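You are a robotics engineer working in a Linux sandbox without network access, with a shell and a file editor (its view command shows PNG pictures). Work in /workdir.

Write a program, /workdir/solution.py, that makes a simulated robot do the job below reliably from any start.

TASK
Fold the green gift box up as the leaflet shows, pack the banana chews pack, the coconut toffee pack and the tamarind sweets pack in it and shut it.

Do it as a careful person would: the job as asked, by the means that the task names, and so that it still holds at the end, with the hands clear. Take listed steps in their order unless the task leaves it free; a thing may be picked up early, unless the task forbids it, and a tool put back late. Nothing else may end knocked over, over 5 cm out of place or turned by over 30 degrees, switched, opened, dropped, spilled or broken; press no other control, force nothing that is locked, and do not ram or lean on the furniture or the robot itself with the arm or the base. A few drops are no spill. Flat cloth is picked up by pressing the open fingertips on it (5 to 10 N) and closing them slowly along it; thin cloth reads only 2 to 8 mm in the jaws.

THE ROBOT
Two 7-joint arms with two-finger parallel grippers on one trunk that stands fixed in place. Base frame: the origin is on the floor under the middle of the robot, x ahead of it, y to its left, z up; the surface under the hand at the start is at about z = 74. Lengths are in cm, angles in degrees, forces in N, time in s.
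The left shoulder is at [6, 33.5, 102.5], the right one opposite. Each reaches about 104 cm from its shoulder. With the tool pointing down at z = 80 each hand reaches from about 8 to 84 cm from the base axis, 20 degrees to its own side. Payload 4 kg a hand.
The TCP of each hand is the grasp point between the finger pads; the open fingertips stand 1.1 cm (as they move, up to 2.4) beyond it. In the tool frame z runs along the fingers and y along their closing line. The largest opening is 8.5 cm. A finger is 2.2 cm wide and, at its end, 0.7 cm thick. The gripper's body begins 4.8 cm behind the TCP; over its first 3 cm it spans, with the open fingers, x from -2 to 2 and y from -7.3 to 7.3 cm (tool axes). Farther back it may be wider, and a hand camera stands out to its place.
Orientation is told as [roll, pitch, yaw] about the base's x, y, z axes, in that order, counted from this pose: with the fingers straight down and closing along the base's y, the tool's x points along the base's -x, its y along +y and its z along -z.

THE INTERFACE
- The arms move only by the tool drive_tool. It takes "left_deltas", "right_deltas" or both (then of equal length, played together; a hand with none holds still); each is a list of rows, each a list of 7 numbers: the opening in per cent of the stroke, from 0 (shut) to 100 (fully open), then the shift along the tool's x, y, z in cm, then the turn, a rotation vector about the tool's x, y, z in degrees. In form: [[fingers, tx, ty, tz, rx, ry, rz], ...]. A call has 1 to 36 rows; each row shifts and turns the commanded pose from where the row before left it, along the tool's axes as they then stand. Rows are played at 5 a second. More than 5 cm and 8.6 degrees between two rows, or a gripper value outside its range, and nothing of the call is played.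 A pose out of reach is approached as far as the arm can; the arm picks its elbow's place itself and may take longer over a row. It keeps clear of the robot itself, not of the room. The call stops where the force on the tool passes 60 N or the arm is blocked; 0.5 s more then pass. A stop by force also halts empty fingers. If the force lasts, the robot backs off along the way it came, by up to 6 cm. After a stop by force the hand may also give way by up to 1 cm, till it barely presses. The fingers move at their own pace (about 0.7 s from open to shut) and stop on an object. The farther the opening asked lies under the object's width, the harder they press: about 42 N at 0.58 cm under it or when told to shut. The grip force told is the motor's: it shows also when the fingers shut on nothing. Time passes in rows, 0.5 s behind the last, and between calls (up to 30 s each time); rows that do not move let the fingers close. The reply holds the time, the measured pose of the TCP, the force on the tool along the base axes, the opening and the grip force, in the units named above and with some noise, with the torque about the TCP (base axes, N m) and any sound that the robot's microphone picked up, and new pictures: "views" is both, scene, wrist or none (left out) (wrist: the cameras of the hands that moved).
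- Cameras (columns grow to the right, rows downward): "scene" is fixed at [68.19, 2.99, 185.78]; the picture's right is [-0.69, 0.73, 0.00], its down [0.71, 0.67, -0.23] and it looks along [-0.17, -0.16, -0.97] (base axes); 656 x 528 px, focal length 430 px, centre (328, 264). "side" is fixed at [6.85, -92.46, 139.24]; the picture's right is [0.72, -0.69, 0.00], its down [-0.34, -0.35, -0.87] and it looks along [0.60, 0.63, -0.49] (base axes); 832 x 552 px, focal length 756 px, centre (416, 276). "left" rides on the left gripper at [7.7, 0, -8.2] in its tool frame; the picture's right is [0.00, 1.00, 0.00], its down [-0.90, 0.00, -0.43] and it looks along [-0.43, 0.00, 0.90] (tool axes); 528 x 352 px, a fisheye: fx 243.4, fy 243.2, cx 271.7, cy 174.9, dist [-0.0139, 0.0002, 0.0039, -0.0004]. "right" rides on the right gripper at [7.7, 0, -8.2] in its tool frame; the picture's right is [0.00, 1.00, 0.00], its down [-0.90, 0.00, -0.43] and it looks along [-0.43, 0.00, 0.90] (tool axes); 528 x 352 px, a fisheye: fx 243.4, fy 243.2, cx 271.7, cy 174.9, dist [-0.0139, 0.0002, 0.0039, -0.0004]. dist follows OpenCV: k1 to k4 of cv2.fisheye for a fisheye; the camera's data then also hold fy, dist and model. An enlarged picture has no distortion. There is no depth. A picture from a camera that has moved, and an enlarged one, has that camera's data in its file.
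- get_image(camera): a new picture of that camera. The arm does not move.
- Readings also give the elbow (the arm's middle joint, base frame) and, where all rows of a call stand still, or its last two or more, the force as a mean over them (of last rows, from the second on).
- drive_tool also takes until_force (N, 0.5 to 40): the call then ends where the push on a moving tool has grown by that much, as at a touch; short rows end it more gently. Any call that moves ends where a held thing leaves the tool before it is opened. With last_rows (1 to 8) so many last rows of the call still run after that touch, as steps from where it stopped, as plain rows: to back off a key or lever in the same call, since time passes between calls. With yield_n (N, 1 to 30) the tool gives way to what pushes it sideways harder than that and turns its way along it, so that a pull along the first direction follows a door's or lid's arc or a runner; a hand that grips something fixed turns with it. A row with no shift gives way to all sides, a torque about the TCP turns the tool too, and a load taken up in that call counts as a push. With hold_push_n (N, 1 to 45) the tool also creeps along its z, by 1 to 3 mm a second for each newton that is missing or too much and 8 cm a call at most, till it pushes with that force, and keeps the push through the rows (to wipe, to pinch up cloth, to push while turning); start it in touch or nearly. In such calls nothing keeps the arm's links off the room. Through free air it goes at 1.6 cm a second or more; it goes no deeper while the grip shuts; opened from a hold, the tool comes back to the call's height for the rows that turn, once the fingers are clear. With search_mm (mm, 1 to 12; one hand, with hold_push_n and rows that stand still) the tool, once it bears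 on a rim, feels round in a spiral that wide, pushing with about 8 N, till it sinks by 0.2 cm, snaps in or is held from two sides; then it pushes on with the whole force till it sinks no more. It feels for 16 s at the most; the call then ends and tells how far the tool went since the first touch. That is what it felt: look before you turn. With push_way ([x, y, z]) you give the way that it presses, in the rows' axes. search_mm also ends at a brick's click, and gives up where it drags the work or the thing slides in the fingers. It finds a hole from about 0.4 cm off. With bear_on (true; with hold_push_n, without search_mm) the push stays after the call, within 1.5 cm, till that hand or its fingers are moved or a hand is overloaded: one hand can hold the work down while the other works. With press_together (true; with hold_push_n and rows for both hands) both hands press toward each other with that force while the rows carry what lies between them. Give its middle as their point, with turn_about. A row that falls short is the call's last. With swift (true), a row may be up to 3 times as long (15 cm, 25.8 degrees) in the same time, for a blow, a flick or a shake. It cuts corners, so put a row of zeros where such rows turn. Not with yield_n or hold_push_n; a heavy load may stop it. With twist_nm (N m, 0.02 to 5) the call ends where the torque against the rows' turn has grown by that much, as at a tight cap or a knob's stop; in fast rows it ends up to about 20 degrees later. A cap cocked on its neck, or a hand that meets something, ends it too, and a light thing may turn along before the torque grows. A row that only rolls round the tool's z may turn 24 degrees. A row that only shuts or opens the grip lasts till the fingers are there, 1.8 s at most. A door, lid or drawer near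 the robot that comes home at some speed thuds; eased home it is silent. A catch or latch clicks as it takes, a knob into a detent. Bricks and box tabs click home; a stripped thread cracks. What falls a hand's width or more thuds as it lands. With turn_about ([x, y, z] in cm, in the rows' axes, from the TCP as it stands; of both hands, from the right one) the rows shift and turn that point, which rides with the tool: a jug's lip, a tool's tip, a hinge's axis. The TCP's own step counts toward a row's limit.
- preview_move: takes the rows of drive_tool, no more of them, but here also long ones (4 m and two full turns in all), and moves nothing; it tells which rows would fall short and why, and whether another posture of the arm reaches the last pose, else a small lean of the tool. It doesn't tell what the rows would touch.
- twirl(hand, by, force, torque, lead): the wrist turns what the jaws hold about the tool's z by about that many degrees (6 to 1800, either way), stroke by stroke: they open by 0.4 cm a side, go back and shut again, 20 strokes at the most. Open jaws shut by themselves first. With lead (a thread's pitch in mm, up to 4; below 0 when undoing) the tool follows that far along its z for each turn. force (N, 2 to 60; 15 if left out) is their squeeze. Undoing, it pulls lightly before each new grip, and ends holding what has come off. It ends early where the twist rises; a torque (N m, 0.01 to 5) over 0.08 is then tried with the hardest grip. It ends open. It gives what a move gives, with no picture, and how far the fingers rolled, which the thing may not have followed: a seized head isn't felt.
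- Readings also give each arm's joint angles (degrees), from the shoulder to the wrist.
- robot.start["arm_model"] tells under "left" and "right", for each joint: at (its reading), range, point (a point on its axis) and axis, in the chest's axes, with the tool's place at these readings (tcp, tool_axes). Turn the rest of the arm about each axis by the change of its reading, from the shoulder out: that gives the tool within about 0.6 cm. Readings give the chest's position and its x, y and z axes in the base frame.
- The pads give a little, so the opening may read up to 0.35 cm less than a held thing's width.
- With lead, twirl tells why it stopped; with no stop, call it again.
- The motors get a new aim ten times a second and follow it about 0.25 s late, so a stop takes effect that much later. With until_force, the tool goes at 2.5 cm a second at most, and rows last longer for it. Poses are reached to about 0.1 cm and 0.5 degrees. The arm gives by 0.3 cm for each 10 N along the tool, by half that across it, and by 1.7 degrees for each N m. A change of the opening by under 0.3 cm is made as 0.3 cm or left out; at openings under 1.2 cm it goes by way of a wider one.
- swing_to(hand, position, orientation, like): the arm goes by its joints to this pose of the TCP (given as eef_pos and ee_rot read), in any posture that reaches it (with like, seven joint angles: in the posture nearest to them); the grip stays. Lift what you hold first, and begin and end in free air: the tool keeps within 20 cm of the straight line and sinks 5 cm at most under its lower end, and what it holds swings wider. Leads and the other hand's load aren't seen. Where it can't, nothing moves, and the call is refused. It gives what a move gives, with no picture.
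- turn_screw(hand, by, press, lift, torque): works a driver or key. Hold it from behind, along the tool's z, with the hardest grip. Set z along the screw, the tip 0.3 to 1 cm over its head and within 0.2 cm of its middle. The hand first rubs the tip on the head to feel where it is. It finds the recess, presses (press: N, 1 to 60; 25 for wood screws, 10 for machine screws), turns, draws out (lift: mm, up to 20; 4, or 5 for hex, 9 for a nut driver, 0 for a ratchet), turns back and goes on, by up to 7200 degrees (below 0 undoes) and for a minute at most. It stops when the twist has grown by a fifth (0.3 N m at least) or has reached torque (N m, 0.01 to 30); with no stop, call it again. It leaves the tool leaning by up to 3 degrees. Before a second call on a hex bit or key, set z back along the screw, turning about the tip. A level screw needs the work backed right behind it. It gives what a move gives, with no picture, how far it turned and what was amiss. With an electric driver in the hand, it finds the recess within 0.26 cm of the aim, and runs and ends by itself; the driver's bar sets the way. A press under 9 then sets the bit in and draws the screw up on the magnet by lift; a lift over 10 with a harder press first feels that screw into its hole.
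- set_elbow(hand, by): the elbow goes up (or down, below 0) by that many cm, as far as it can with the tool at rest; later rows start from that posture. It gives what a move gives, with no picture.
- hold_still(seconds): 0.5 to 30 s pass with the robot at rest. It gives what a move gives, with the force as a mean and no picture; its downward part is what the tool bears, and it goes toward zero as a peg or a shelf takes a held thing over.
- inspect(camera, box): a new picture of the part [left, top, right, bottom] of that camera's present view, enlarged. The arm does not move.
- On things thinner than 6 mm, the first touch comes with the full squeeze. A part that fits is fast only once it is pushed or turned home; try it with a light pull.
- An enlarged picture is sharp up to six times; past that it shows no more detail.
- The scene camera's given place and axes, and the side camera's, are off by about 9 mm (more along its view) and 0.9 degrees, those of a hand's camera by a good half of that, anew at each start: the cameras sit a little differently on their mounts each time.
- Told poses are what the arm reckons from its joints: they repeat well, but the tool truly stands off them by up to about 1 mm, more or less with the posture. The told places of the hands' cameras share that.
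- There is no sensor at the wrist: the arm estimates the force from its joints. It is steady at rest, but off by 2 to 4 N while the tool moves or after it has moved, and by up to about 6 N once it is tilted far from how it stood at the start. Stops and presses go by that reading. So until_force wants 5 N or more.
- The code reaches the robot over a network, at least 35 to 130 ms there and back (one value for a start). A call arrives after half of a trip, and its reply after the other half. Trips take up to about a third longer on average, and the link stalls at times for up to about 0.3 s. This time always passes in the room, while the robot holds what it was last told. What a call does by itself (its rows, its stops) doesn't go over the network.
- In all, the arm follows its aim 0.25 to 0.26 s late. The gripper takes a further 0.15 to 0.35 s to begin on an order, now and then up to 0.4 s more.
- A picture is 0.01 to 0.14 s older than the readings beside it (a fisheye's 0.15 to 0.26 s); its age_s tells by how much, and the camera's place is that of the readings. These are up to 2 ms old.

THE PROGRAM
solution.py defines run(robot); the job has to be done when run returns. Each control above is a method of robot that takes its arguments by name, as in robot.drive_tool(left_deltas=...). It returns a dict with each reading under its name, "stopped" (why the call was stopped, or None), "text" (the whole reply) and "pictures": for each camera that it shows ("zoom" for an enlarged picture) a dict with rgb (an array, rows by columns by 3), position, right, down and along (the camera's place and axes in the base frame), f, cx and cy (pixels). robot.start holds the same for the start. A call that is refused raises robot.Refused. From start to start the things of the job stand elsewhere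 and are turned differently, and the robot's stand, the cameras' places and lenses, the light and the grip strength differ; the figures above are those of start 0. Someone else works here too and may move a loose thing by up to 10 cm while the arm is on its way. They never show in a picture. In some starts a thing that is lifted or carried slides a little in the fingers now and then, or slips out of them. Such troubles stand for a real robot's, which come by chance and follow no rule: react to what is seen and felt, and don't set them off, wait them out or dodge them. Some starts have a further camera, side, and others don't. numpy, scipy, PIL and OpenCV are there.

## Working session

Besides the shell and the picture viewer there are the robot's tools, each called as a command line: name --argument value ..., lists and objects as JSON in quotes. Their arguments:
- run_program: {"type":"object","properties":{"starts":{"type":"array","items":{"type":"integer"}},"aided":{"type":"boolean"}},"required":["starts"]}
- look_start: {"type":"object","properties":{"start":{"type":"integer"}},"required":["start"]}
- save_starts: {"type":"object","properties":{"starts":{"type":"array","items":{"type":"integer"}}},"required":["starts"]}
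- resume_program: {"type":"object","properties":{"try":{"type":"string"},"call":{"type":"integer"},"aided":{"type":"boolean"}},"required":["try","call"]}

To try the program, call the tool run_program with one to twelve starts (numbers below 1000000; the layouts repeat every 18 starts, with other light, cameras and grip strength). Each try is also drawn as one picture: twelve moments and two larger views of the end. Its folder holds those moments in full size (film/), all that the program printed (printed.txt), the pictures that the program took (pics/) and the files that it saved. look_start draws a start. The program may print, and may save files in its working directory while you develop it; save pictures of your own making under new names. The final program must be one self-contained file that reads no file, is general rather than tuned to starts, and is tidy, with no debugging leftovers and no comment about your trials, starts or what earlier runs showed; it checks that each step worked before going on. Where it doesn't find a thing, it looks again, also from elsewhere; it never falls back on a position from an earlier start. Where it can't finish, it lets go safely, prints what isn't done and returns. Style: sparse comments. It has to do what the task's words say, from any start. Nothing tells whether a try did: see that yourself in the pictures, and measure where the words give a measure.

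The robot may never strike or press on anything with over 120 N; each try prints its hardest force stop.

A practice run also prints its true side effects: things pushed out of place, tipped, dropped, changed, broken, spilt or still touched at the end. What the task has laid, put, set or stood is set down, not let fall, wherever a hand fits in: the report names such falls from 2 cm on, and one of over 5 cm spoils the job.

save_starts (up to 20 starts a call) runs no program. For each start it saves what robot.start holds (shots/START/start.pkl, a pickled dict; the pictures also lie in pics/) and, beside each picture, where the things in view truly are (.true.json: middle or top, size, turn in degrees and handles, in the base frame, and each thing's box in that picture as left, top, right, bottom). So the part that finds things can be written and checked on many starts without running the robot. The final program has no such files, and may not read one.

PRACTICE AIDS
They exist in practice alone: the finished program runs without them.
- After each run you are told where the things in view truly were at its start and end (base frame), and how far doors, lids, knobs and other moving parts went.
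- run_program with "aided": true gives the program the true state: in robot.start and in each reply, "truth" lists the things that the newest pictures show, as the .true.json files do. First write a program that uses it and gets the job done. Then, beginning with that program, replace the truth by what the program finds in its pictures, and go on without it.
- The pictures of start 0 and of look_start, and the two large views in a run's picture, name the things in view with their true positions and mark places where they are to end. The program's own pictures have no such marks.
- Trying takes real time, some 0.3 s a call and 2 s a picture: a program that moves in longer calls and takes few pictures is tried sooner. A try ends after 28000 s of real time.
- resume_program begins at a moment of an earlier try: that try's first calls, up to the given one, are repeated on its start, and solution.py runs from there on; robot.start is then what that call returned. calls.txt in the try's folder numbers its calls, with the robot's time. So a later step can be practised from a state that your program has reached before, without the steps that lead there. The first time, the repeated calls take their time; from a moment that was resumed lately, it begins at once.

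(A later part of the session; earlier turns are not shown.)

```bash
cd /workdir; cat dev/see.py
```

```text
def mirrored(half):
    return half + [(-u, v) for u, v in half[::-1]]


def blank_panels():
    """name: (parent, point on the crease, axis it folds about, outline when flat)"""
    panels = {
        'base': (None, (0, 0), U, mirrored([(10.83, -6.65), (10.83, 6.65)])),
        'front': ('base', (0, -6.65), -U, mirrored([(10.5, -13.15), (10.5, -6.65)])),
        'back': ('base', (0, 6.65), U, mirrored([(10.5, 6.65), (10.5, 13.15)])),
        'lid': ('back', (0, 13.15), U, mirrored([(9.7, 13.15), (9.7, 26.1)])),
        'tuck': ('lid', (0, 26.1), U, mirrored([(9.2, 26.1), (9.2, 30.5), (7.7, 32)])),
    }
    ear = [(10.5, 6.85), (16.7, 6.85), (16.7, 11.35), (14.2, 12.7), (10.5, 12.95)]
    for s in HAND:
        for name, parent, outline in (
                ('front ear', 'front', [(u, -v) for u, v in ear]),
                ('back ear', 'back', ear),
                ('outer', 'base', [(10.83, -6.8), (17.34, -6.8), (17.34, 6.8), (10.83, 6.8)]),
                ('top', ('outer', s), [(17.34, -6.5), (18, -6.4), (18, 6.4), (17.34, 6.5)]),
                ('inner', ('top', s), [(18, -6.35), (24.4, -6.1), (24.4, 6.1), (18, 6.35)]),
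                ('wing', 'lid', [(9.7, 13.3), (12, 14.2), (14, 16.6), (15.2, 18.8), (15.2, 23.4), (9.7, 25.4)])):
            panels[name, s] = parent, (s * outline[0][0], 0), -s * V, [(s * u, v) for u, v in outline]
    return panels


PANELS = blank_panels()


def faces(place, folds):
    """The panels' corners in the base frame, each list filled up to the same length."""
    frames, corners = {None: (turn(W, place[2]), vec(place[0], place[1], TABLE + CARD / 2))}, []
    for name, (parent, crease, axis, outline) in PANELS.items():
        axes, origin = frames[parent]
        crease, fold = vec(*crease, 0), turn(axis, folds.get(name, 0))
        frames[name] = axes, origin = axes @ fold, origin + axes @ (crease - fold @ crease)
        corners.append(origin + np.array(outline + outline[:7 - len(outline)]) @ axes[:, :2].T)
    return np.array(corners)


def outside(rays, eye, corners):
    """How far each ray passes outside the card's silhouette, in cm; below 0 within it."""
    corners = corners - eye
    normal = np.cross(corners[:, 1] - corners[:, 0], corners[:, 2] - corners[:, 1])
    facing = np.sign(np.sum(normal * corners[:, 0], 1))
    corners = corners - unit(normal)[:, None] * facing[:, None, None] * CARD / 2
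    middle = corners[:, :4].mean(1)
    sides = unit(np.cross(corners[:, 1:], corners[:, :-1])) * facing[:, None, None]
    beyond = (rays @ sides.reshape(-1, 3).T).reshape(len(rays), *sides.shape[:2]).max(2)
    spread = np.arccos(np.sum(unit(corners) * unit(middle)[:, None], 2).min(1))
    beyond = np.maximum(beyond, np.arccos(np.clip(rays @ unit(middle).T, -1, 1)) - spread)
    return (beyond * np.linalg.norm(middle, axis=1)).min(1)


def thinned(points, count):
    return points[np.random.default_rng(0).permutation(len(points))[:count]]


def solid(mask):
    """The mask without thin parts, such as the card's brown cut edges or leaves."""
    return mask & (cv2.blur(mask.astype(np.float32), (9, 9)) > 0.55)


class View:
    """A picture, sorted into card and bare table. `mount` corrects its camera: a shift and a turn."""

    def __init__(self, picture, mount):
        self.lens, self.mount = picture, mount
        self.rgb = picture['rgb'].astype(np.float32) + 4
        red, green, blue = cv2.GaussianBlur(self.rgb, (0, 0), 0.7).transpose(2, 0, 1)
        warm, cool = np.log(red / green), np.log(blue / green)
        self.card = solid((warm < -0.22) & (warm - cool < 0.15) & (green > 25))
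        self.wood = solid((warm > 0.14) & (warm < 0.4) & (warm + cool < 0.08) & (cool > -0.58) & (red > 65))
        self.balance = red - green

    def camera(self, mount=None):
        mount = self.mount if mount is None else mount
        axes = Rot.from_matrix(np.array([self.lens[k] for k in ('right', 'down', 'along')]).T)
        return self.lens['position'] + axes.apply(mount[:3]), (axes * Rot.from_rotvec(mount[3:], degrees=True)).as_matrix()

    def radius(self, angle):
        if self.lens.get('model') != 'fisheye':
            return np.tan(np.minimum(angle, 1.4))
        return angle * np.polyval([*self.lens['dist'][::-1], 1], angle ** 2)

    def scale(self):
        lens = self.lens
        return vec(lens['f'], lens.get('fy', lens['f'])), vec(lens['cx'], lens['cy']) - 0.5

    def rays(self, pixels):
        """Directions in the camera's own axes."""
        focal, centre = self.scale()
        flat, angles = (pixels - centre) / focal, np.linspace(0, 1.4, 1000)
        angle = np.interp(np.linalg.norm(flat, axis=1), self.radius(angles), angles)
        return np.c_[unit(flat) * np.sin(angle)[:, None], np.cos(angle)]

    def pixels(self, points):
        (eye, axes), (focal, centre) = self.camera(), self.scale()
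        local = unit((points - eye) @ axes)
        return centre + focal * unit(local[..., :2]) * self.radius(np.arccos(local[..., 2:]))

    def sample(self, image, points):
        at = self.pixels(points).astype(np.float32)
        return cv2.remap(image.astype(np.float32), at[..., 0], at[..., 1], cv2.INTER_LINEAR)

    def outline(self):
        """Pixels, to a fraction, where card borders on bare table."""
        found = []
        for flip in (1, -1):
            balance, card, wood = (a.T if flip < 0 else a for a in (self.balance, self.card, self.wood))
            row, col = np.nonzero((balance[:, 2:-3] > 0) != (balance[:, 3:-2] > 0))
            clean = card[row, col] & wood[row, col + 5] | wood[row, col] & card[row, col + 5]
            row, col = row[clean], col[clean] + 2
            found.append(np.c_[col + balance[row, col] / (balance[row, col] - balance[row, col + 1]), row][:, ::flip])
        return np.vstack(found)

    def evidence(self, corners, margin):
        """Rays through the outline, the card and the table near the box as it is expected."""
        eye, axes = self.camera()
        groups = []
        for pixels, count in ((self.outline(), 400), (np.argwhere(self.card)[:, ::-1], 150), (np.argwhere(self.wood)[:, ::-1], 300)):
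            rays = self.rays(thinned(pixels, 6 * count))
            groups.append(rays[outside(rays @ axes.T, eye, corners) < margin][:count] if len(rays) else rays)
        return groups

    def misfit(self, evidence, corners, mount=None):
        eye, axes = self.camera(mount)
        off = outside(np.vstack(evidence) @ axes.T, eye, corners)
        edge, card, wood = np.split(off, np.cumsum([len(group) for group in evidence[:2]]))
        return np.r_[edge, np.maximum(card, 0), np.minimum(wood, 0)]


def fit(views, place, folds, loose=(), calibrate=False, margin=4):
    """Adjusts the box's place, the `loose` folds and, if asked, the cameras' mounts to the views."""
    evidence = [view.evidence(faces(place, folds), margin) for view in views]
    mounts = list({id(view.mount): view.mount for view in views}.values()) if calibrate else []

    def unpack(x):
        trial = {id(mount): values for mount, values in zip(mounts, x[3 + len(loose):].reshape(-1, 6))}
        return x[:3], {**folds, **dict(zip(loose, x[3:]))}, trial

    def misfit(x, scale):
        place, folds, trial = unpack(x)
        corners = faces(place, folds)
        off = np.concatenate([v.misfit(e, corners, trial.get(id(v.mount))) for v, e in zip(views, evidence)])
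        return np.r_[np.sign(off) * scale * np.sqrt(np.log1p((off / scale) ** 2)), (x - start) * stiffness]

    x = np.concatenate([place, [folds.get(name, 0) for name in loose], *mounts])
    start = np.r_[x[:3 + len(loose)], np.zeros(6 * len(mounts))]
    stiffness = np.r_[0.05, 0.05, 0.02, np.full(len(loose), 0.04), np.full(6 * len(mounts), 0.4)]
    for scale in (1.0, 0.15):
        x = least_squares(misfit, x, args=(scale,), x_scale='jac', xtol=1e-5, ftol=1e-4, max_nfev=25).x
    place, folds, trial = unpack(x)
    for mount in mounts:
        mount[:] = trial[id(mount)]
    corners = faces(place, folds)
    off = np.concatenate([v.misfit(e, corners)[:len(e[0])] for v, e in zip(views, evidence)])
    return place, folds, np.sum(np.abs(off) < 0.35) / max(len(off), 150)


def likeliest(views, guesses):
    """Of several guesses (place, folds, ...), the one that the views contradict least; in doubt the first."""
    shapes = [faces(*guess[:2]) for guess in guesses]
    evidence = [view.evidence(np.vstack(shapes[::len(shapes) // 20 + 1]), 4) for view in views]
    costs = [sum(np.sum(np.log1p(v.misfit(e, corners) ** 2)) for v, e in zip(views, evidence)) for corners in shapes]
    costs[0] -= 3
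    return guesses[np.argmin(costs)]


def chart(x, y, z):
    return np.stack(np.broadcast_arrays(x[:, None], y[None], z), -1)


GRID = chart(np.arange(10., 111), np.arange(-70., 71), TABLE)


def footprint(place, points):
    """How far points of the table lie outside the flat blank."""
    eye = vec(*place[:2], TABLE + 1000)
    return outside(unit(points.reshape(-1, 3) - eye), eye, faces(place, {})).reshape(points.shape[:-1])


def find_blank(views):
    """The flat blank's place, to a centimetre or two, and the share of it that was seen as card."""
    green = np.clip(sum(view.sample(view.card, GRID) - view.sample(view.wood, GRID) for view in views), -1, 1)
    span, found = np.arange(-36., 37), []
    for yaw in range(-180, 180, 5):
        off = footprint((0, 0, yaw), chart(span, span, TABLE))
        pattern = (np.select([off < 0.01, off < 4], [1, -1]) / np.sum(off < 4)).astype(np.float32)
        score = cv2.filter2D(green, -1, pattern, borderType=cv2.BORDER_CONSTANT)
        found.append((score.max(), *GRID.reshape(-1, 3)[score.argmax(), :2], yaw))
    score, *place = max(found)
    return vec(*place), score


PACKS = {'banana': (10, 5), 'tamarind': (8, 4.6), 'coconut': (9, 4.8)}
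PACK_HEIGHT = 2.2


def label(name, yaw, pitch, margin):
    """A sketch of a pack's top, a border line and rows of text, and the area it covers with a margin."""
    length, width = PACKS[name]
    span = np.arange(-int(5.8 / pitch), int(5.8 / pitch) + 1) * pitch
    u, v, _ = np.moveaxis(chart(span, span, 0) @ turn(W, yaw), -1, 0)
    rim = np.minimum(length / 2 - np.abs(u), width / 2 - np.abs(v))
    ink = 0.6 * np.exp(-((rim - 0.38) / max(0.22, pitch)) ** 2)
    for middle, height, share, weight in ((0.15, 0.12, 0.37, 1), (-0.11, 0.07, 0.38, 0.7), (-0.26, 0.05, 0.08, 0.5)):
        ink += weight * np.exp(-((v / width - middle) / height) ** 4 - (u / length / share) ** 16)
    area = (rim > -margin) / np.sum(rim > -margin)
    ink -= np.sum(ink * area)
    return ink * area / np.sqrt(np.sum(ink ** 2 * area)), area


def match_label(view, name, around, reach, pitch, yaws, height):
    """Places (x, y, yaw) on a grid round a point, and how well the pack's top matches at each."""
    points = chart(*(middle + np.arange(-half - 5.8, half + 5.8, pitch) for middle, half in zip(around, reach)), height)
    light = np.log(view.sample(view.rgb[..., 1], points) + 1) * (-1 if name == 'banana' else 1)
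    card = view.sample(view.card, points)
    clear = 1.001 - view.sample(cv2.dilate(view.card.astype(np.uint8), np.ones((5, 5))), points)
    blur = lambda image, width: cv2.GaussianBlur(image, (0, 0), width / pitch)
    light = light * clear + (1 - clear) * blur(light * clear, 1) / blur(clear, 1)
    strokes = cv2.morphologyEx(light, cv2.MORPH_TOPHAT, cv2.getStructuringElement(cv2.MORPH_ELLIPSE, (int(1.3 / pitch) | 1,) * 2))
    scores = np.array([-cv2.filter2D(card, -1, label(name, yaw, pitch, 0)[1]) for yaw in yaws])
    for image, margin, weight in ((light, -0.1, 0.35), (strokes, 0.3, 0.65)):
        image = blur(image - image.mean(), 0.2)
        for score, yaw in zip(scores, yaws):
            ink, area = label(name, yaw, pitch, margin)
            variance = cv2.filter2D(image ** 2, -1, area) - cv2.filter2D(image, -1, area) ** 2
            score += weight * cv2.filter2D(image, -1, ink) / np.sqrt(np.maximum(variance, 0) + 0.03 ** 2)
    inside = np.all(np.abs(points[..., :2] - around[:2]) < reach, -1)
    return np.dstack([points[..., :2], yaws[scores.argmax(0)]]), scores.max(0) * inside


def pack_colour(view, name, points, pitch):
    """Where the colour suits the pack, and more so where table or card lies all round."""
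    red, green, blue = np.log(cv2.GaussianBlur(view.sample(view.rgb, points), (0, 0), 1.1 / pitch) + 1).transpose(2, 0, 1)
    warm, cool = red - green, blue - green
    suits = {'banana': (cool < -0.42) & (warm > 0) & (green > 4.6),
             'tamarind': (warm > 0.15) & (warm + cool > 0.08),
             'coconut': (warm > 0.1) & (cool > -0.42) & (np.abs(warm + cool) < 0.14)}[name]
    bare = cv2.blur(view.sample(view.wood | view.card, points), (int(15 / pitch),) * 2)
    return suits * np.interp(bare, (0.2, 0.6), (0.5, 1))


def find_pack(views, name, around=(58, 0), reach=(40, 64), floor=0.0, taken=()):
    """How well the pack's printed top was matched, from 0 to 1, and its place (x, y, yaw)."""
    found, height = [(0.0, None)], TABLE + floor + PACK_HEIGHT
    for view in views:
        places, scores = match_label(view, name, around, reach, 0.3, np.arange(0, 360, 10), height)
        scores *= pack_colour(view, name, places * (1, 1, 0) + W * height, 0.3)
        tried = list(taken)
        for _ in range(2):
            for other in tried:
                scores[np.linalg.norm(places[..., :2] - other[:2], axis=-1) < 4] = 0
            place = places.reshape(-1, 3)[scores.argmax()]
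            tried.append(place)
            if scores.max() < 0.25:
                break
            for half, pitch, turns in ((2.7, 0.13, np.r_[-9:10:3, 171:190:3]), (0.4, 0.08, np.arange(-3, 4))):
                close, match = match_label(view, name, place, (half, half), pitch, place[2] + turns, height)
                place = close.reshape(-1, 3)[match.argmax()]
            found.append((match.max(), place))
    return max(found, key=lambda match: match[0])
```

```bash
cd /workdir; cat dev/plan.py; sed -n 1,330p dev/job.py
```

```text
WORK = vec(50, 11, -90)
BALANCE = vec(0, 7, 0)
SHOULDER = vec(6, 33.5)


def shoulder(s):
    return SHOULDER * (1, -s)


def distance_within(mask):
    return cv2.distanceTransform(np.pad(mask, 1).astype(np.uint8), cv2.DIST_L2, 5)[1:-1, 1:-1]


def cell(points):
    index = np.clip(np.rint(points[..., :2] - GRID[0, 0, :2]).astype(int), 0, np.array(GRID.shape[:2]) - 1)
    return index[..., 0], index[..., 1]


def table_top(views, place, packs, votes):
    """The cells of GRID that so many views show as open table, the blank and the packs counted in."""
    bare = sum(view.sample(view.wood, GRID) > 0.5 for view in views) >= votes
    bare |= footprint(place, GRID) < 1.5
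    for pack in packs:
        bare |= np.linalg.norm(GRID[..., :2] - pack[:2], axis=-1) < 5
    for operation, size in ((cv2.MORPH_CLOSE, 5), (cv2.MORPH_OPEN, 7)):
        bare = cv2.morphologyEx(bare.astype(np.uint8), operation, np.ones((size, size), np.uint8))
    parts = cv2.connectedComponents(bare)[1]
    return parts == parts[cell(place)]


def plan_route(place, table):
    """Places for the flat blank on its way to the working place, clear of what stands on the table."""
    room = distance_within(table | np.roll(table, -5, 0))
    rim = np.array([(u, v, 0) for panel in PANELS.values() for u, v in panel[3]])
    shifts = chart(np.arange(-12., 13), np.arange(-15., 16), 0).reshape(-1, 3)

    def cleared(place):
        cramped = np.maximum(0, 5 - room[cell(place + shifts[:, None] + rim @ turn(W, place[2]).T)])
        return place + shifts[np.argmin(3 * np.sum(cramped ** 2, 1) + shifts ** 2 @ (3, 1, 0))]

    ends = [end + turn(W, end[2]) @ BALANCE for end in (place, cleared(WORK))]
    way = ends[1] - ends[0]
    way[2] = wrap(way[2])
    steps = int(np.ceil(max(abs(way[2]) / 20, np.linalg.norm(way[:2]) / 7, 1)))
    route = [ends[0] + way * t for t in np.arange(steps) / steps]
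    return [cleared(stop - turn(W, stop[2]) @ BALANCE) for stop in route] + [cleared(WORK)]


def needed_room(place, route):
    """For each cell of GRID, the distance to where the blank will slide or the hands work low."""
    swept = np.zeros(GRID.shape[:2], bool)
    for a, b in zip([place] + route, route):
        for t in (0, 0.5, 1):
            swept |= footprint(a + t * vec(*(b - a)[:2], wrap(b[2] - a[2])), GRID) < 1
    u, v, _ = np.moveaxis((GRID - route[-1]) @ turn(W, route[-1][2]), -1, 0)
    swept |= (np.abs(u) < 32) & (np.abs(v) < 3) | (np.abs(u + 11) < 11) & (np.abs(v - 20) < 3)
    swept |= (np.abs(u - 12) < 12) & (np.abs(v + 10) < 3)
    return cv2.distanceTransform((~swept).astype(np.uint8), cv2.DIST_L2, 5)


def pack_corners(name, place):
    half = np.array(PACKS[name]) / 2
    return place + chart(half[0] * vec(-1, 0, 1), half[1] * vec(-1, 1), 0).reshape(-1, 3) @ turn(W, place[2]).T


def parking_place(name, packs, table, room, s):
    """The nearest place within the hand's reach where a pack, laid along x, is out of the way."""
    spots = GRID.reshape(-1, 3) * (1, 1, 0)
    corners = cell(spots[:, None] + pack_corners(name, vec(0, 0, 0)))
    from_shoulder = np.linalg.norm(spots[:, :2] - shoulder(s), axis=1)
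    lack = np.maximum(0, 3 - distance_within(table)[corners].min(1)) * 3 + np.maximum(0, 3 - room[corners].min(1))
    lack += np.maximum(0, from_shoulder - 69) + np.maximum(0, 27 - from_shoulder)
    for other in packs.keys() - {name}:
        apart = np.abs(spots[:, None] - pack_corners(other, packs[other]))[..., :2] - (8, 7)
        lack += np.maximum(0, -apart.max(2).min(1))
    return spots[np.argmin(30 * lack + np.linalg.norm(spots[:, :2] - packs[name][:2], axis=1))]


HOME = (1, 34, -35, 80, 20, 72, 142)
SURVEY = ((42, 28), (60, 20), (40, 45))
TRIES = 2
HINGE = vec(0, 6.65, 6.65)
PLUMB = aim(W, -V)
SLOTS = {'banana': -6.1, 'coconut': 6.2, 'tamarind': 0}


def lid_axes(rise):
    """Along the lid from its hinge, and its inward normal."""
    return -V * cosd(rise) + W * sind(rise), -V * sind(rise) - W * cosd(rise)


def straddle(first, second, up, cam, step=1.2):
    """Jaws whose fingertips' inner edges stand at the two points."""
    across = unit(second - first)
    up = unit(up - across * (up @ across))
    side = np.cross(across, up)
    return Pose((first + second) / 2, aim(up, side * np.sign(side @ cam)), np.linalg.norm(second - first), step)


def scoop(s, u, v, length, cam):
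    """Open jaws whose lower finger slides along the table under a raised flap."""
    axes = aim(tilt(54, s * U), cam)
    finger = vec(0, -np.sign(axes[2, 1]) * 3.83, -0.33)
    return [Pose((s * (u + out), v, w), axes, 7, step, finger)
            for out, w, step in ((length + 2, 6, 3), (length + 1.5, 0.65, 1.5), (3.6, 0.65, 0.8))]


def over_wall(s, at, gap, lean, back, step):
    """Jaws astride a side wall, leaning out and back; `at` is the inner fingertip's low corner."""
    axes = aim(tilt(lean, s * U), V) @ turn(V, back)
    return Pose(vec(s, 1, 1) * at, axes, gap, step, (-1.1, np.sign(axes[0, 1]) * -s * gap / 2, 0))


def clamp(s, w, gap, step=0.3, back=38):
    return over_wall(s, (10.53 - gap / 2, 2.2, w), gap, 0, back, step)


class Job(Arms):
    def __init__(self, robot):
        super().__init__(robot)
        self.mounts = {camera: np.zeros(6) for camera in ('scene', *HANDS)}
        self.place, self.folds, self.locked = None, {}, {}
        self.packs, self.stowed, self.carrier = {}, [], None
        self.to_do = ['fold the box', *(f'put the {name} pack in' for name in SLOTS), 'shut the lid']

    # Looking

    def view(self, camera):
        return View(self.call('get_image', camera=camera)['pictures'][camera], self.mounts[camera])

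    def close_up(self):
        seen = self.overview.pixels(faces(self.place, self.folds).reshape(-1, 3))
        size = self.overview.rgb.shape[1::-1]
        box = np.clip([seen.min(0) - 35, seen.max(0) + 35], 0, size).astype(int)
        return View(self.call('inspect', camera='scene', box=box.ravel().tolist())['pictures']['zoom'], self.mounts['scene'])

    def views(self):
        return [self.close_up()] + [self.view(hand) for hand in HANDS]

    def look(self, expected=None):
        """Finds the box anew and measures its walls, its lid and the folds that are expected to have changed."""
        expected = expected or {}
        loose = [name for name in {**expected, 'front': 0, 'back': 0, 'lid': 0} if name not in self.locked]
        shapes = [{**self.folds, **change, **self.locked} for change in ([expected, {}] if expected else [{}])]
        for again in (False, True):
            views, place = self.views(), self.place
            if again:
                shifts = [(x, y, yaw) for x in range(-12, 13, 3) for y in range(-12, 13, 3) for yaw in (-12, 0, 12)]
                place = likeliest(views, [(place + shift, shapes[0]) for shift in shifts])[0]
            place, folds, agreement = likeliest(views, [fit(views, place, shape, loose) for shape in shapes])
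            self.seen(views, loose, agreement, place, folds)  #D
            if agreement > 0.55 if again else agreement > 0.75 and np.linalg.norm((place - self.place)[:2]) < 2:
                self.place, self.folds = place, folds
                self.set_frame(*place)
                return
        raise Failed('the box was not made out in the pictures')

    def look_at_lid(self, expected):
        self.move({'left': [Pose((-1, -6, 27), aim(tilt(22, -V), -V), STROKE)],
                   'right': [Pose((19, 11, 28), aim(tilt(12, U), -V), STROKE)]})
        self.look(expected)
        self.stand_by()

    def survey(self):
        """Finds the blank and the packs, from further places if need be."""
        self.both(lambda s: [self.here(HAND[s], W * max(0, 36 - self.tip(HAND[s])[2]), STROKE)])
        views = []
        for x, y in SURVEY:
            for s, hand in HAND.items():
                self.swing(hand, (x, -s * y, TABLE + 38), DOWN, HOME)
            fresh = [self.view(camera) for camera in self.mounts]
            self.overview = fresh[0]
            views += fresh
            place, share = find_blank(views)
            if share < 0.6:
                continue
            self.place = fit(views, place, {}, calibrate=True)[0]
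            for name in PACKS:
                match, place = find_pack(fresh, name, taken=self.packs.values()) if name not in self.packs else (0, None)
                if match > 0.6:
                    self.packs[name] = place
                if match: self.found(name, match, place)  #D
            if len(self.packs) == len(PACKS):
                self.seen(views, (), share)  #D
                return views
        raise Failed('the box or a pack was not found')

    def find_flat(self):
        views = [self.view(hand) for hand in HANDS]
        place, share = find_blank(views)
        if share < 0.5:
            views.append(self.view('scene'))
            place, share = find_blank(views)
        self.place, _, agreement = fit(views, place, {})
        self.set_frame(*self.place)
        self.seen(views, (), agreement); log('   share', share)  #D

    def calibrate(self):
        """Sets the cameras' mounts right by views of the flat blank from three sides."""
        views = []
        for cam, u, v in ((lambda s: -V, 15, 6), (lambda s: -s * U, 19, 6), (lambda s: V, 13, 6)):
            self.both(lambda s: [Pose((s * u, v, 20), aim(W, cam(s)), STROKE)])
            views += [self.view(hand) for hand in HANDS]
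        self.both(lambda s: [Pose((s * 19, 3, 20), aim(W, -s * U), STROKE)])
        self.stand_by()
        views += self.views()
        self.place, _, agreement = fit(views, self.place, {}, calibrate=True)
        self.set_frame(*self.place)
        self.seen(views, (), agreement)  #D
        return agreement > 0.7

    def stand_by(self):
        arrived = self.both(lambda s: [Pose((s * 22, -4, 17), PLUMB, STROKE)], may_stop=True)
        if not arrived or min(self.state[hand + '_joint angles'][5] for hand in HANDS) < 0:
            self.back_off()
        self.anchor(*HANDS)

    def let_go(self):
        """Sets a carried pack down, frees the card and draws both hands clear, wherever they are."""
        if self.carrier:
            self.set_down()
        for hand in sorted(HANDS, key=lambda hand: -self.tip(hand)[2]):
            gap = min(max(self.gap[hand], self.width(hand) + 1.5), STROKE)
            self.go(hand, *[self.here(hand, gap=gap)] * 4, self.here(hand, self.here(hand).axes[:, 2] * -7, gap, 1), may_stop=True)
            self.go(hand, self.here(hand, W * max(0, 32 - self.tip(hand)[2])), may_stop=True)

    def back_off(self):
        self.let_go()
        self.set_frame(*self.place)
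        for s, hand in HAND.items():
            self.swing(hand, self.origin + self.axes @ vec(s * 22, -4, 33), self.axes @ PLUMB, HOME)
        self.both(lambda s: [Pose((s * 22, -4, 17), PLUMB, STROKE)])

    # The packs

    def grip_axes(self, s, place):
        """Tool axes for a pack, in its own frame; the hand leans back for a far one."""
        along = turn(W, place[2])[:2, 0]
        back = np.sign(along @ (shoulder(s) - place[:2]))
        wrist = lambda lean: np.linalg.norm(place[:2] + along * back * 31 * sind(lean) - shoulder(s))
        lean = next((lean for lean in (0, 10, 20, 30) if wrist(lean) < 69), 36)
        return aim(tilt(lean, back * U), U * np.sign(along @ (-0.35, s)))

    def sight_pack(self, s, name):
        """Hovers over a pack until it is seen right below the hand."""
        hand, others = HAND[s], [place for other, place in self.packs.items() if other != name]
        for height in (13, 13, 22, 13, 17, 13):
            was = self.packs[name]
            self.set_frame(*was)
            axes = self.grip_axes(s, was)
            self.go(hand, Pose(-axes[:, 2] * height, axes, STROKE, 4))
            self.anchor(hand)
            match, place = find_pack([self.view(hand)], name, was, (14, 14), taken=others)
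            self.found(name, match, place)  #D
            if match > 0.47 and np.linalg.norm((place - was)[:2]) < 2.5 and abs(wrap(place[2] - was[2], 180)) < 15:
                self.packs[name] = place
                return
            if match < 0.6:
                match, place = max((match, place), find_pack([self.view('scene'), self.view(HAND[-s])], name, taken=others),
                                   key=lambda found: found[0])
                self.found(name, match, place)  #D
            if match > 0.55:
                self.packs[name] = place
        raise Failed(f'the {name} pack was not found')

    def pick(self, s, name, height=0.7):
        """Grips a pack across its width; tells where the fingertips are, in the pack's frame."""
        hand, width = HAND[s], PACKS[name][1]
        for _ in range(4):
            self.sight_pack(s, name)
            self.set_frame(*self.packs[name])
            inside = bool(self.locked) and np.all(np.abs(self.in_box(self.packs[name])[:2]) < (10.5, 6.5))
            axes, gap = self.grip_axes(s, self.packs[name]), width + 0.9 if inside else 8.2
            at = W * (height + 0.8 * abs(axes[2, 0]) + CARD * inside)
            self.go(hand, Pose(W * (8 if inside else 4), axes, gap))
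            if self.go(hand, Pose(at + W * 0.2, axes, gap, 1.5), until_force=12, may_stop=True):
                self.go(hand, *[Pose(at, axes, width - 0.5)] * 4)
                self.show('gripped', hand)  #D
                if self.holds(hand, name):
                    self.carrier = s
                    return at - W * CARD * inside
            self.go(hand, *[self.here(hand, gap=gap)] * 3, self.here(hand, W * 9, gap))
        raise Failed(f'the {name} pack could not be gripped')

    def holds(self, hand, name):
        return abs(self.width(hand) - PACKS[name][1]) < 0.35

    def release(self, spare):
        hand, self.carrier = HAND[self.carrier], None
        gap = min(self.width(hand) + spare, STROKE)
        self.go(hand, *[self.here(hand, gap=gap)] * 3, self.here(hand, W * 2.5, gap))

    def set_down(self):
        """Puts what is carried on the table, clear of the box."""
        s, hand = self.carrier, HAND[self.carrier]
        self.set_frame(*self.place)
        u, v, w = self.tip(hand)
        if self.locked and abs(u) < 18 and abs(v) < 14:
            self.go(hand, *[self.here(hand, shift) for shift in ((0, 0, 9.5 - w), (0, -2 - v, 9.5 - w), (s * 20 - u, -2 - v, 9.5 - w))])
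        self.go(hand, self.here(hand, W * (0.6 - self.tip(hand)[2])), until_force=10, may_stop=True)
        self.release(2)

    def side_of(self, name):
        return -1 if self.packs[name][1] > 0 else 1

    def clear_the_way(self, table, room):
        def in_the_way(name):
            far = np.linalg.norm(self.packs[name][:2] - shoulder(self.side_of(name))) > 70
            return far or room[cell(pack_corners(name, self.packs[name]))].min() <= 2

        for name in sorted(PACKS, key=lambda name: -abs(self.packs[name][1])):
            for _ in range(3):
                if not in_the_way(name):
                    break
                s = self.side_of(name)
                spot = parking_place(name, self.packs, table, room, s)
                self.park(s, name, spot)
                if np.linalg.norm((self.packs[name] - spot)[:2]) < 1.5:
                    break
            else:
                raise Failed(f'the {name} pack could not be moved out of the way')

    def park(self, s, name, spot):
        hand, width = HAND[s], PACKS[name][1]
        at = self.pick(s, name)
        axes = self.here(hand).axes
        self.go(hand, self.here(hand, W * 3.5, step=1.5))
        self.set_frame(*spot[:2], np.round(self.packs[name][2] / 180) * 180)
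        if self.holds(hand, name):
            self.go(hand, Pose(at + W * 3.5, axes, width - 0.5))
            self.packs[name] = spot
            self.go(hand, Pose(at, axes, width - 0.5, 1), until_force=10, may_stop=True)
        self.show(f'parked {spot}', hand)  #D
        self.release(2.5)
        self.go(hand, self.here(hand, W * 9))
        self.sight_pack(s, name)

    def place_in_box(self, s, name):
        """Sets a pack down between the walls and, but for the middle one, slides it aside."""
        hand, width, u = HAND[s], PACKS[name][1], SLOTS[name]
        height = self.pick(s, name, 0.7 if u else 1.15)[2] + CARD
        at, over = np.clip(u, -3.5, 3.5), height + 8
        pose = lambda u, w, gap, step=3.0, v=0.4: Pose((u, v, w), PLUMB, gap, step)

        def carry(*poses):
            self.go(hand, *poses)
            self.anchor(hand)
            if not self.holds(hand, name):
                self.carrier = None
                raise Failed(f'the {name} pack slipped out')

        carry(self.here(hand, W * 8))
        self.set_frame(*self.place)
        if abs(self.tip(hand)[0]) > 11:
            carry(pose(s * 19, over, width - 0.5, v=-8))
            self.look()
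            carry(pose(s * 14, over, width - 0.5, v=-12), pose(at, over, width - 0.5, v=-12))
        carry(pose(at, over, width - 0.5))
        match, place = find_pack([self.view(hand)], name, self.measured(hand)[0], (3, 3), over - height + CARD)
        self.found(name, match, place)  #D
        slid = self.in_box(place)[1] - 0.4 if match > 0.5 else 0
        self.go(hand, *[pose(at, w, width - 0.5, 1, 0.4 - slid) for w in (over, height)], until_force=10, may_stop=True)
        self.show('down', hand)  #D
        if self.tip(hand)[2] > height + 1.6:
            raise Failed(f'the {name} pack met something')
        self.release(0.6)
        if u:
            behind = lambda middle, clear: middle - np.sign(u) * (width / 2 + clear)
            self.go(hand, *[pose(behind(at, 1.6), 4, 0)] * 2, pose(behind(at, 1.6), 1.1, 0, 1.5),
                    pose(behind(u, 1.1), 1.1, 0, 0.7), pose(behind(at, 1.6), 1.5, 0))
        self.go(hand, self.here(hand, W * 10))

    def in_box(self, place):
        """A place (x, y, yaw), told from the box."""
        return turn(W, -self.place[2]) @ (place - self.place)

    def lies_well(self, name):
        """Whether a pack is in the box, clear of the lid's flaps and of the room for those to come."""
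        u, v, _ = pack_corners(name, self.in_box(self.packs[name])).T
        clear = all(u.max() < slot - 3.1 or u.min() > slot + 3.1 for other, slot in SLOTS.items() if other not in (name, *self.stowed))
        return clear and np.abs(u).max() < 9.4 and -5.7 < v.min() and v.max() < 6.9

    def stow(self, name):
        for spare_tries in (3, 2, 1, 0):
            s, set_down = self.side_of(name), True
            try:
                self.place_in_box(s, name)
            except Failed as trouble:
                log('TROUBLE', trouble); self.show('trouble', j=True)  #D
                set_down = False
                self.back_off()
                self.look()
            self.go(HAND[s], Pose((SLOTS[name] * 0.6, -1, 15), PLUMB, STROKE))
            above, others = self.view(HAND[s]), [place for other, place in self.packs.items() if other != name]
            self.stand_by()
            self.look()
            match, place = find_pack([above], name, self.place, (9, 12), CARD, others)
            self.found(name, match, place)  #D
            if match > 0.42:
                self.packs[name] = place
                log('   in box', self.in_box(place))  #D
                if self.lies_well(name) and (set_down or spare_tries < 3):
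                    self.stowed.append(name)
                    return
        raise Failed(f'the {name} pack could not be put in the box')
```

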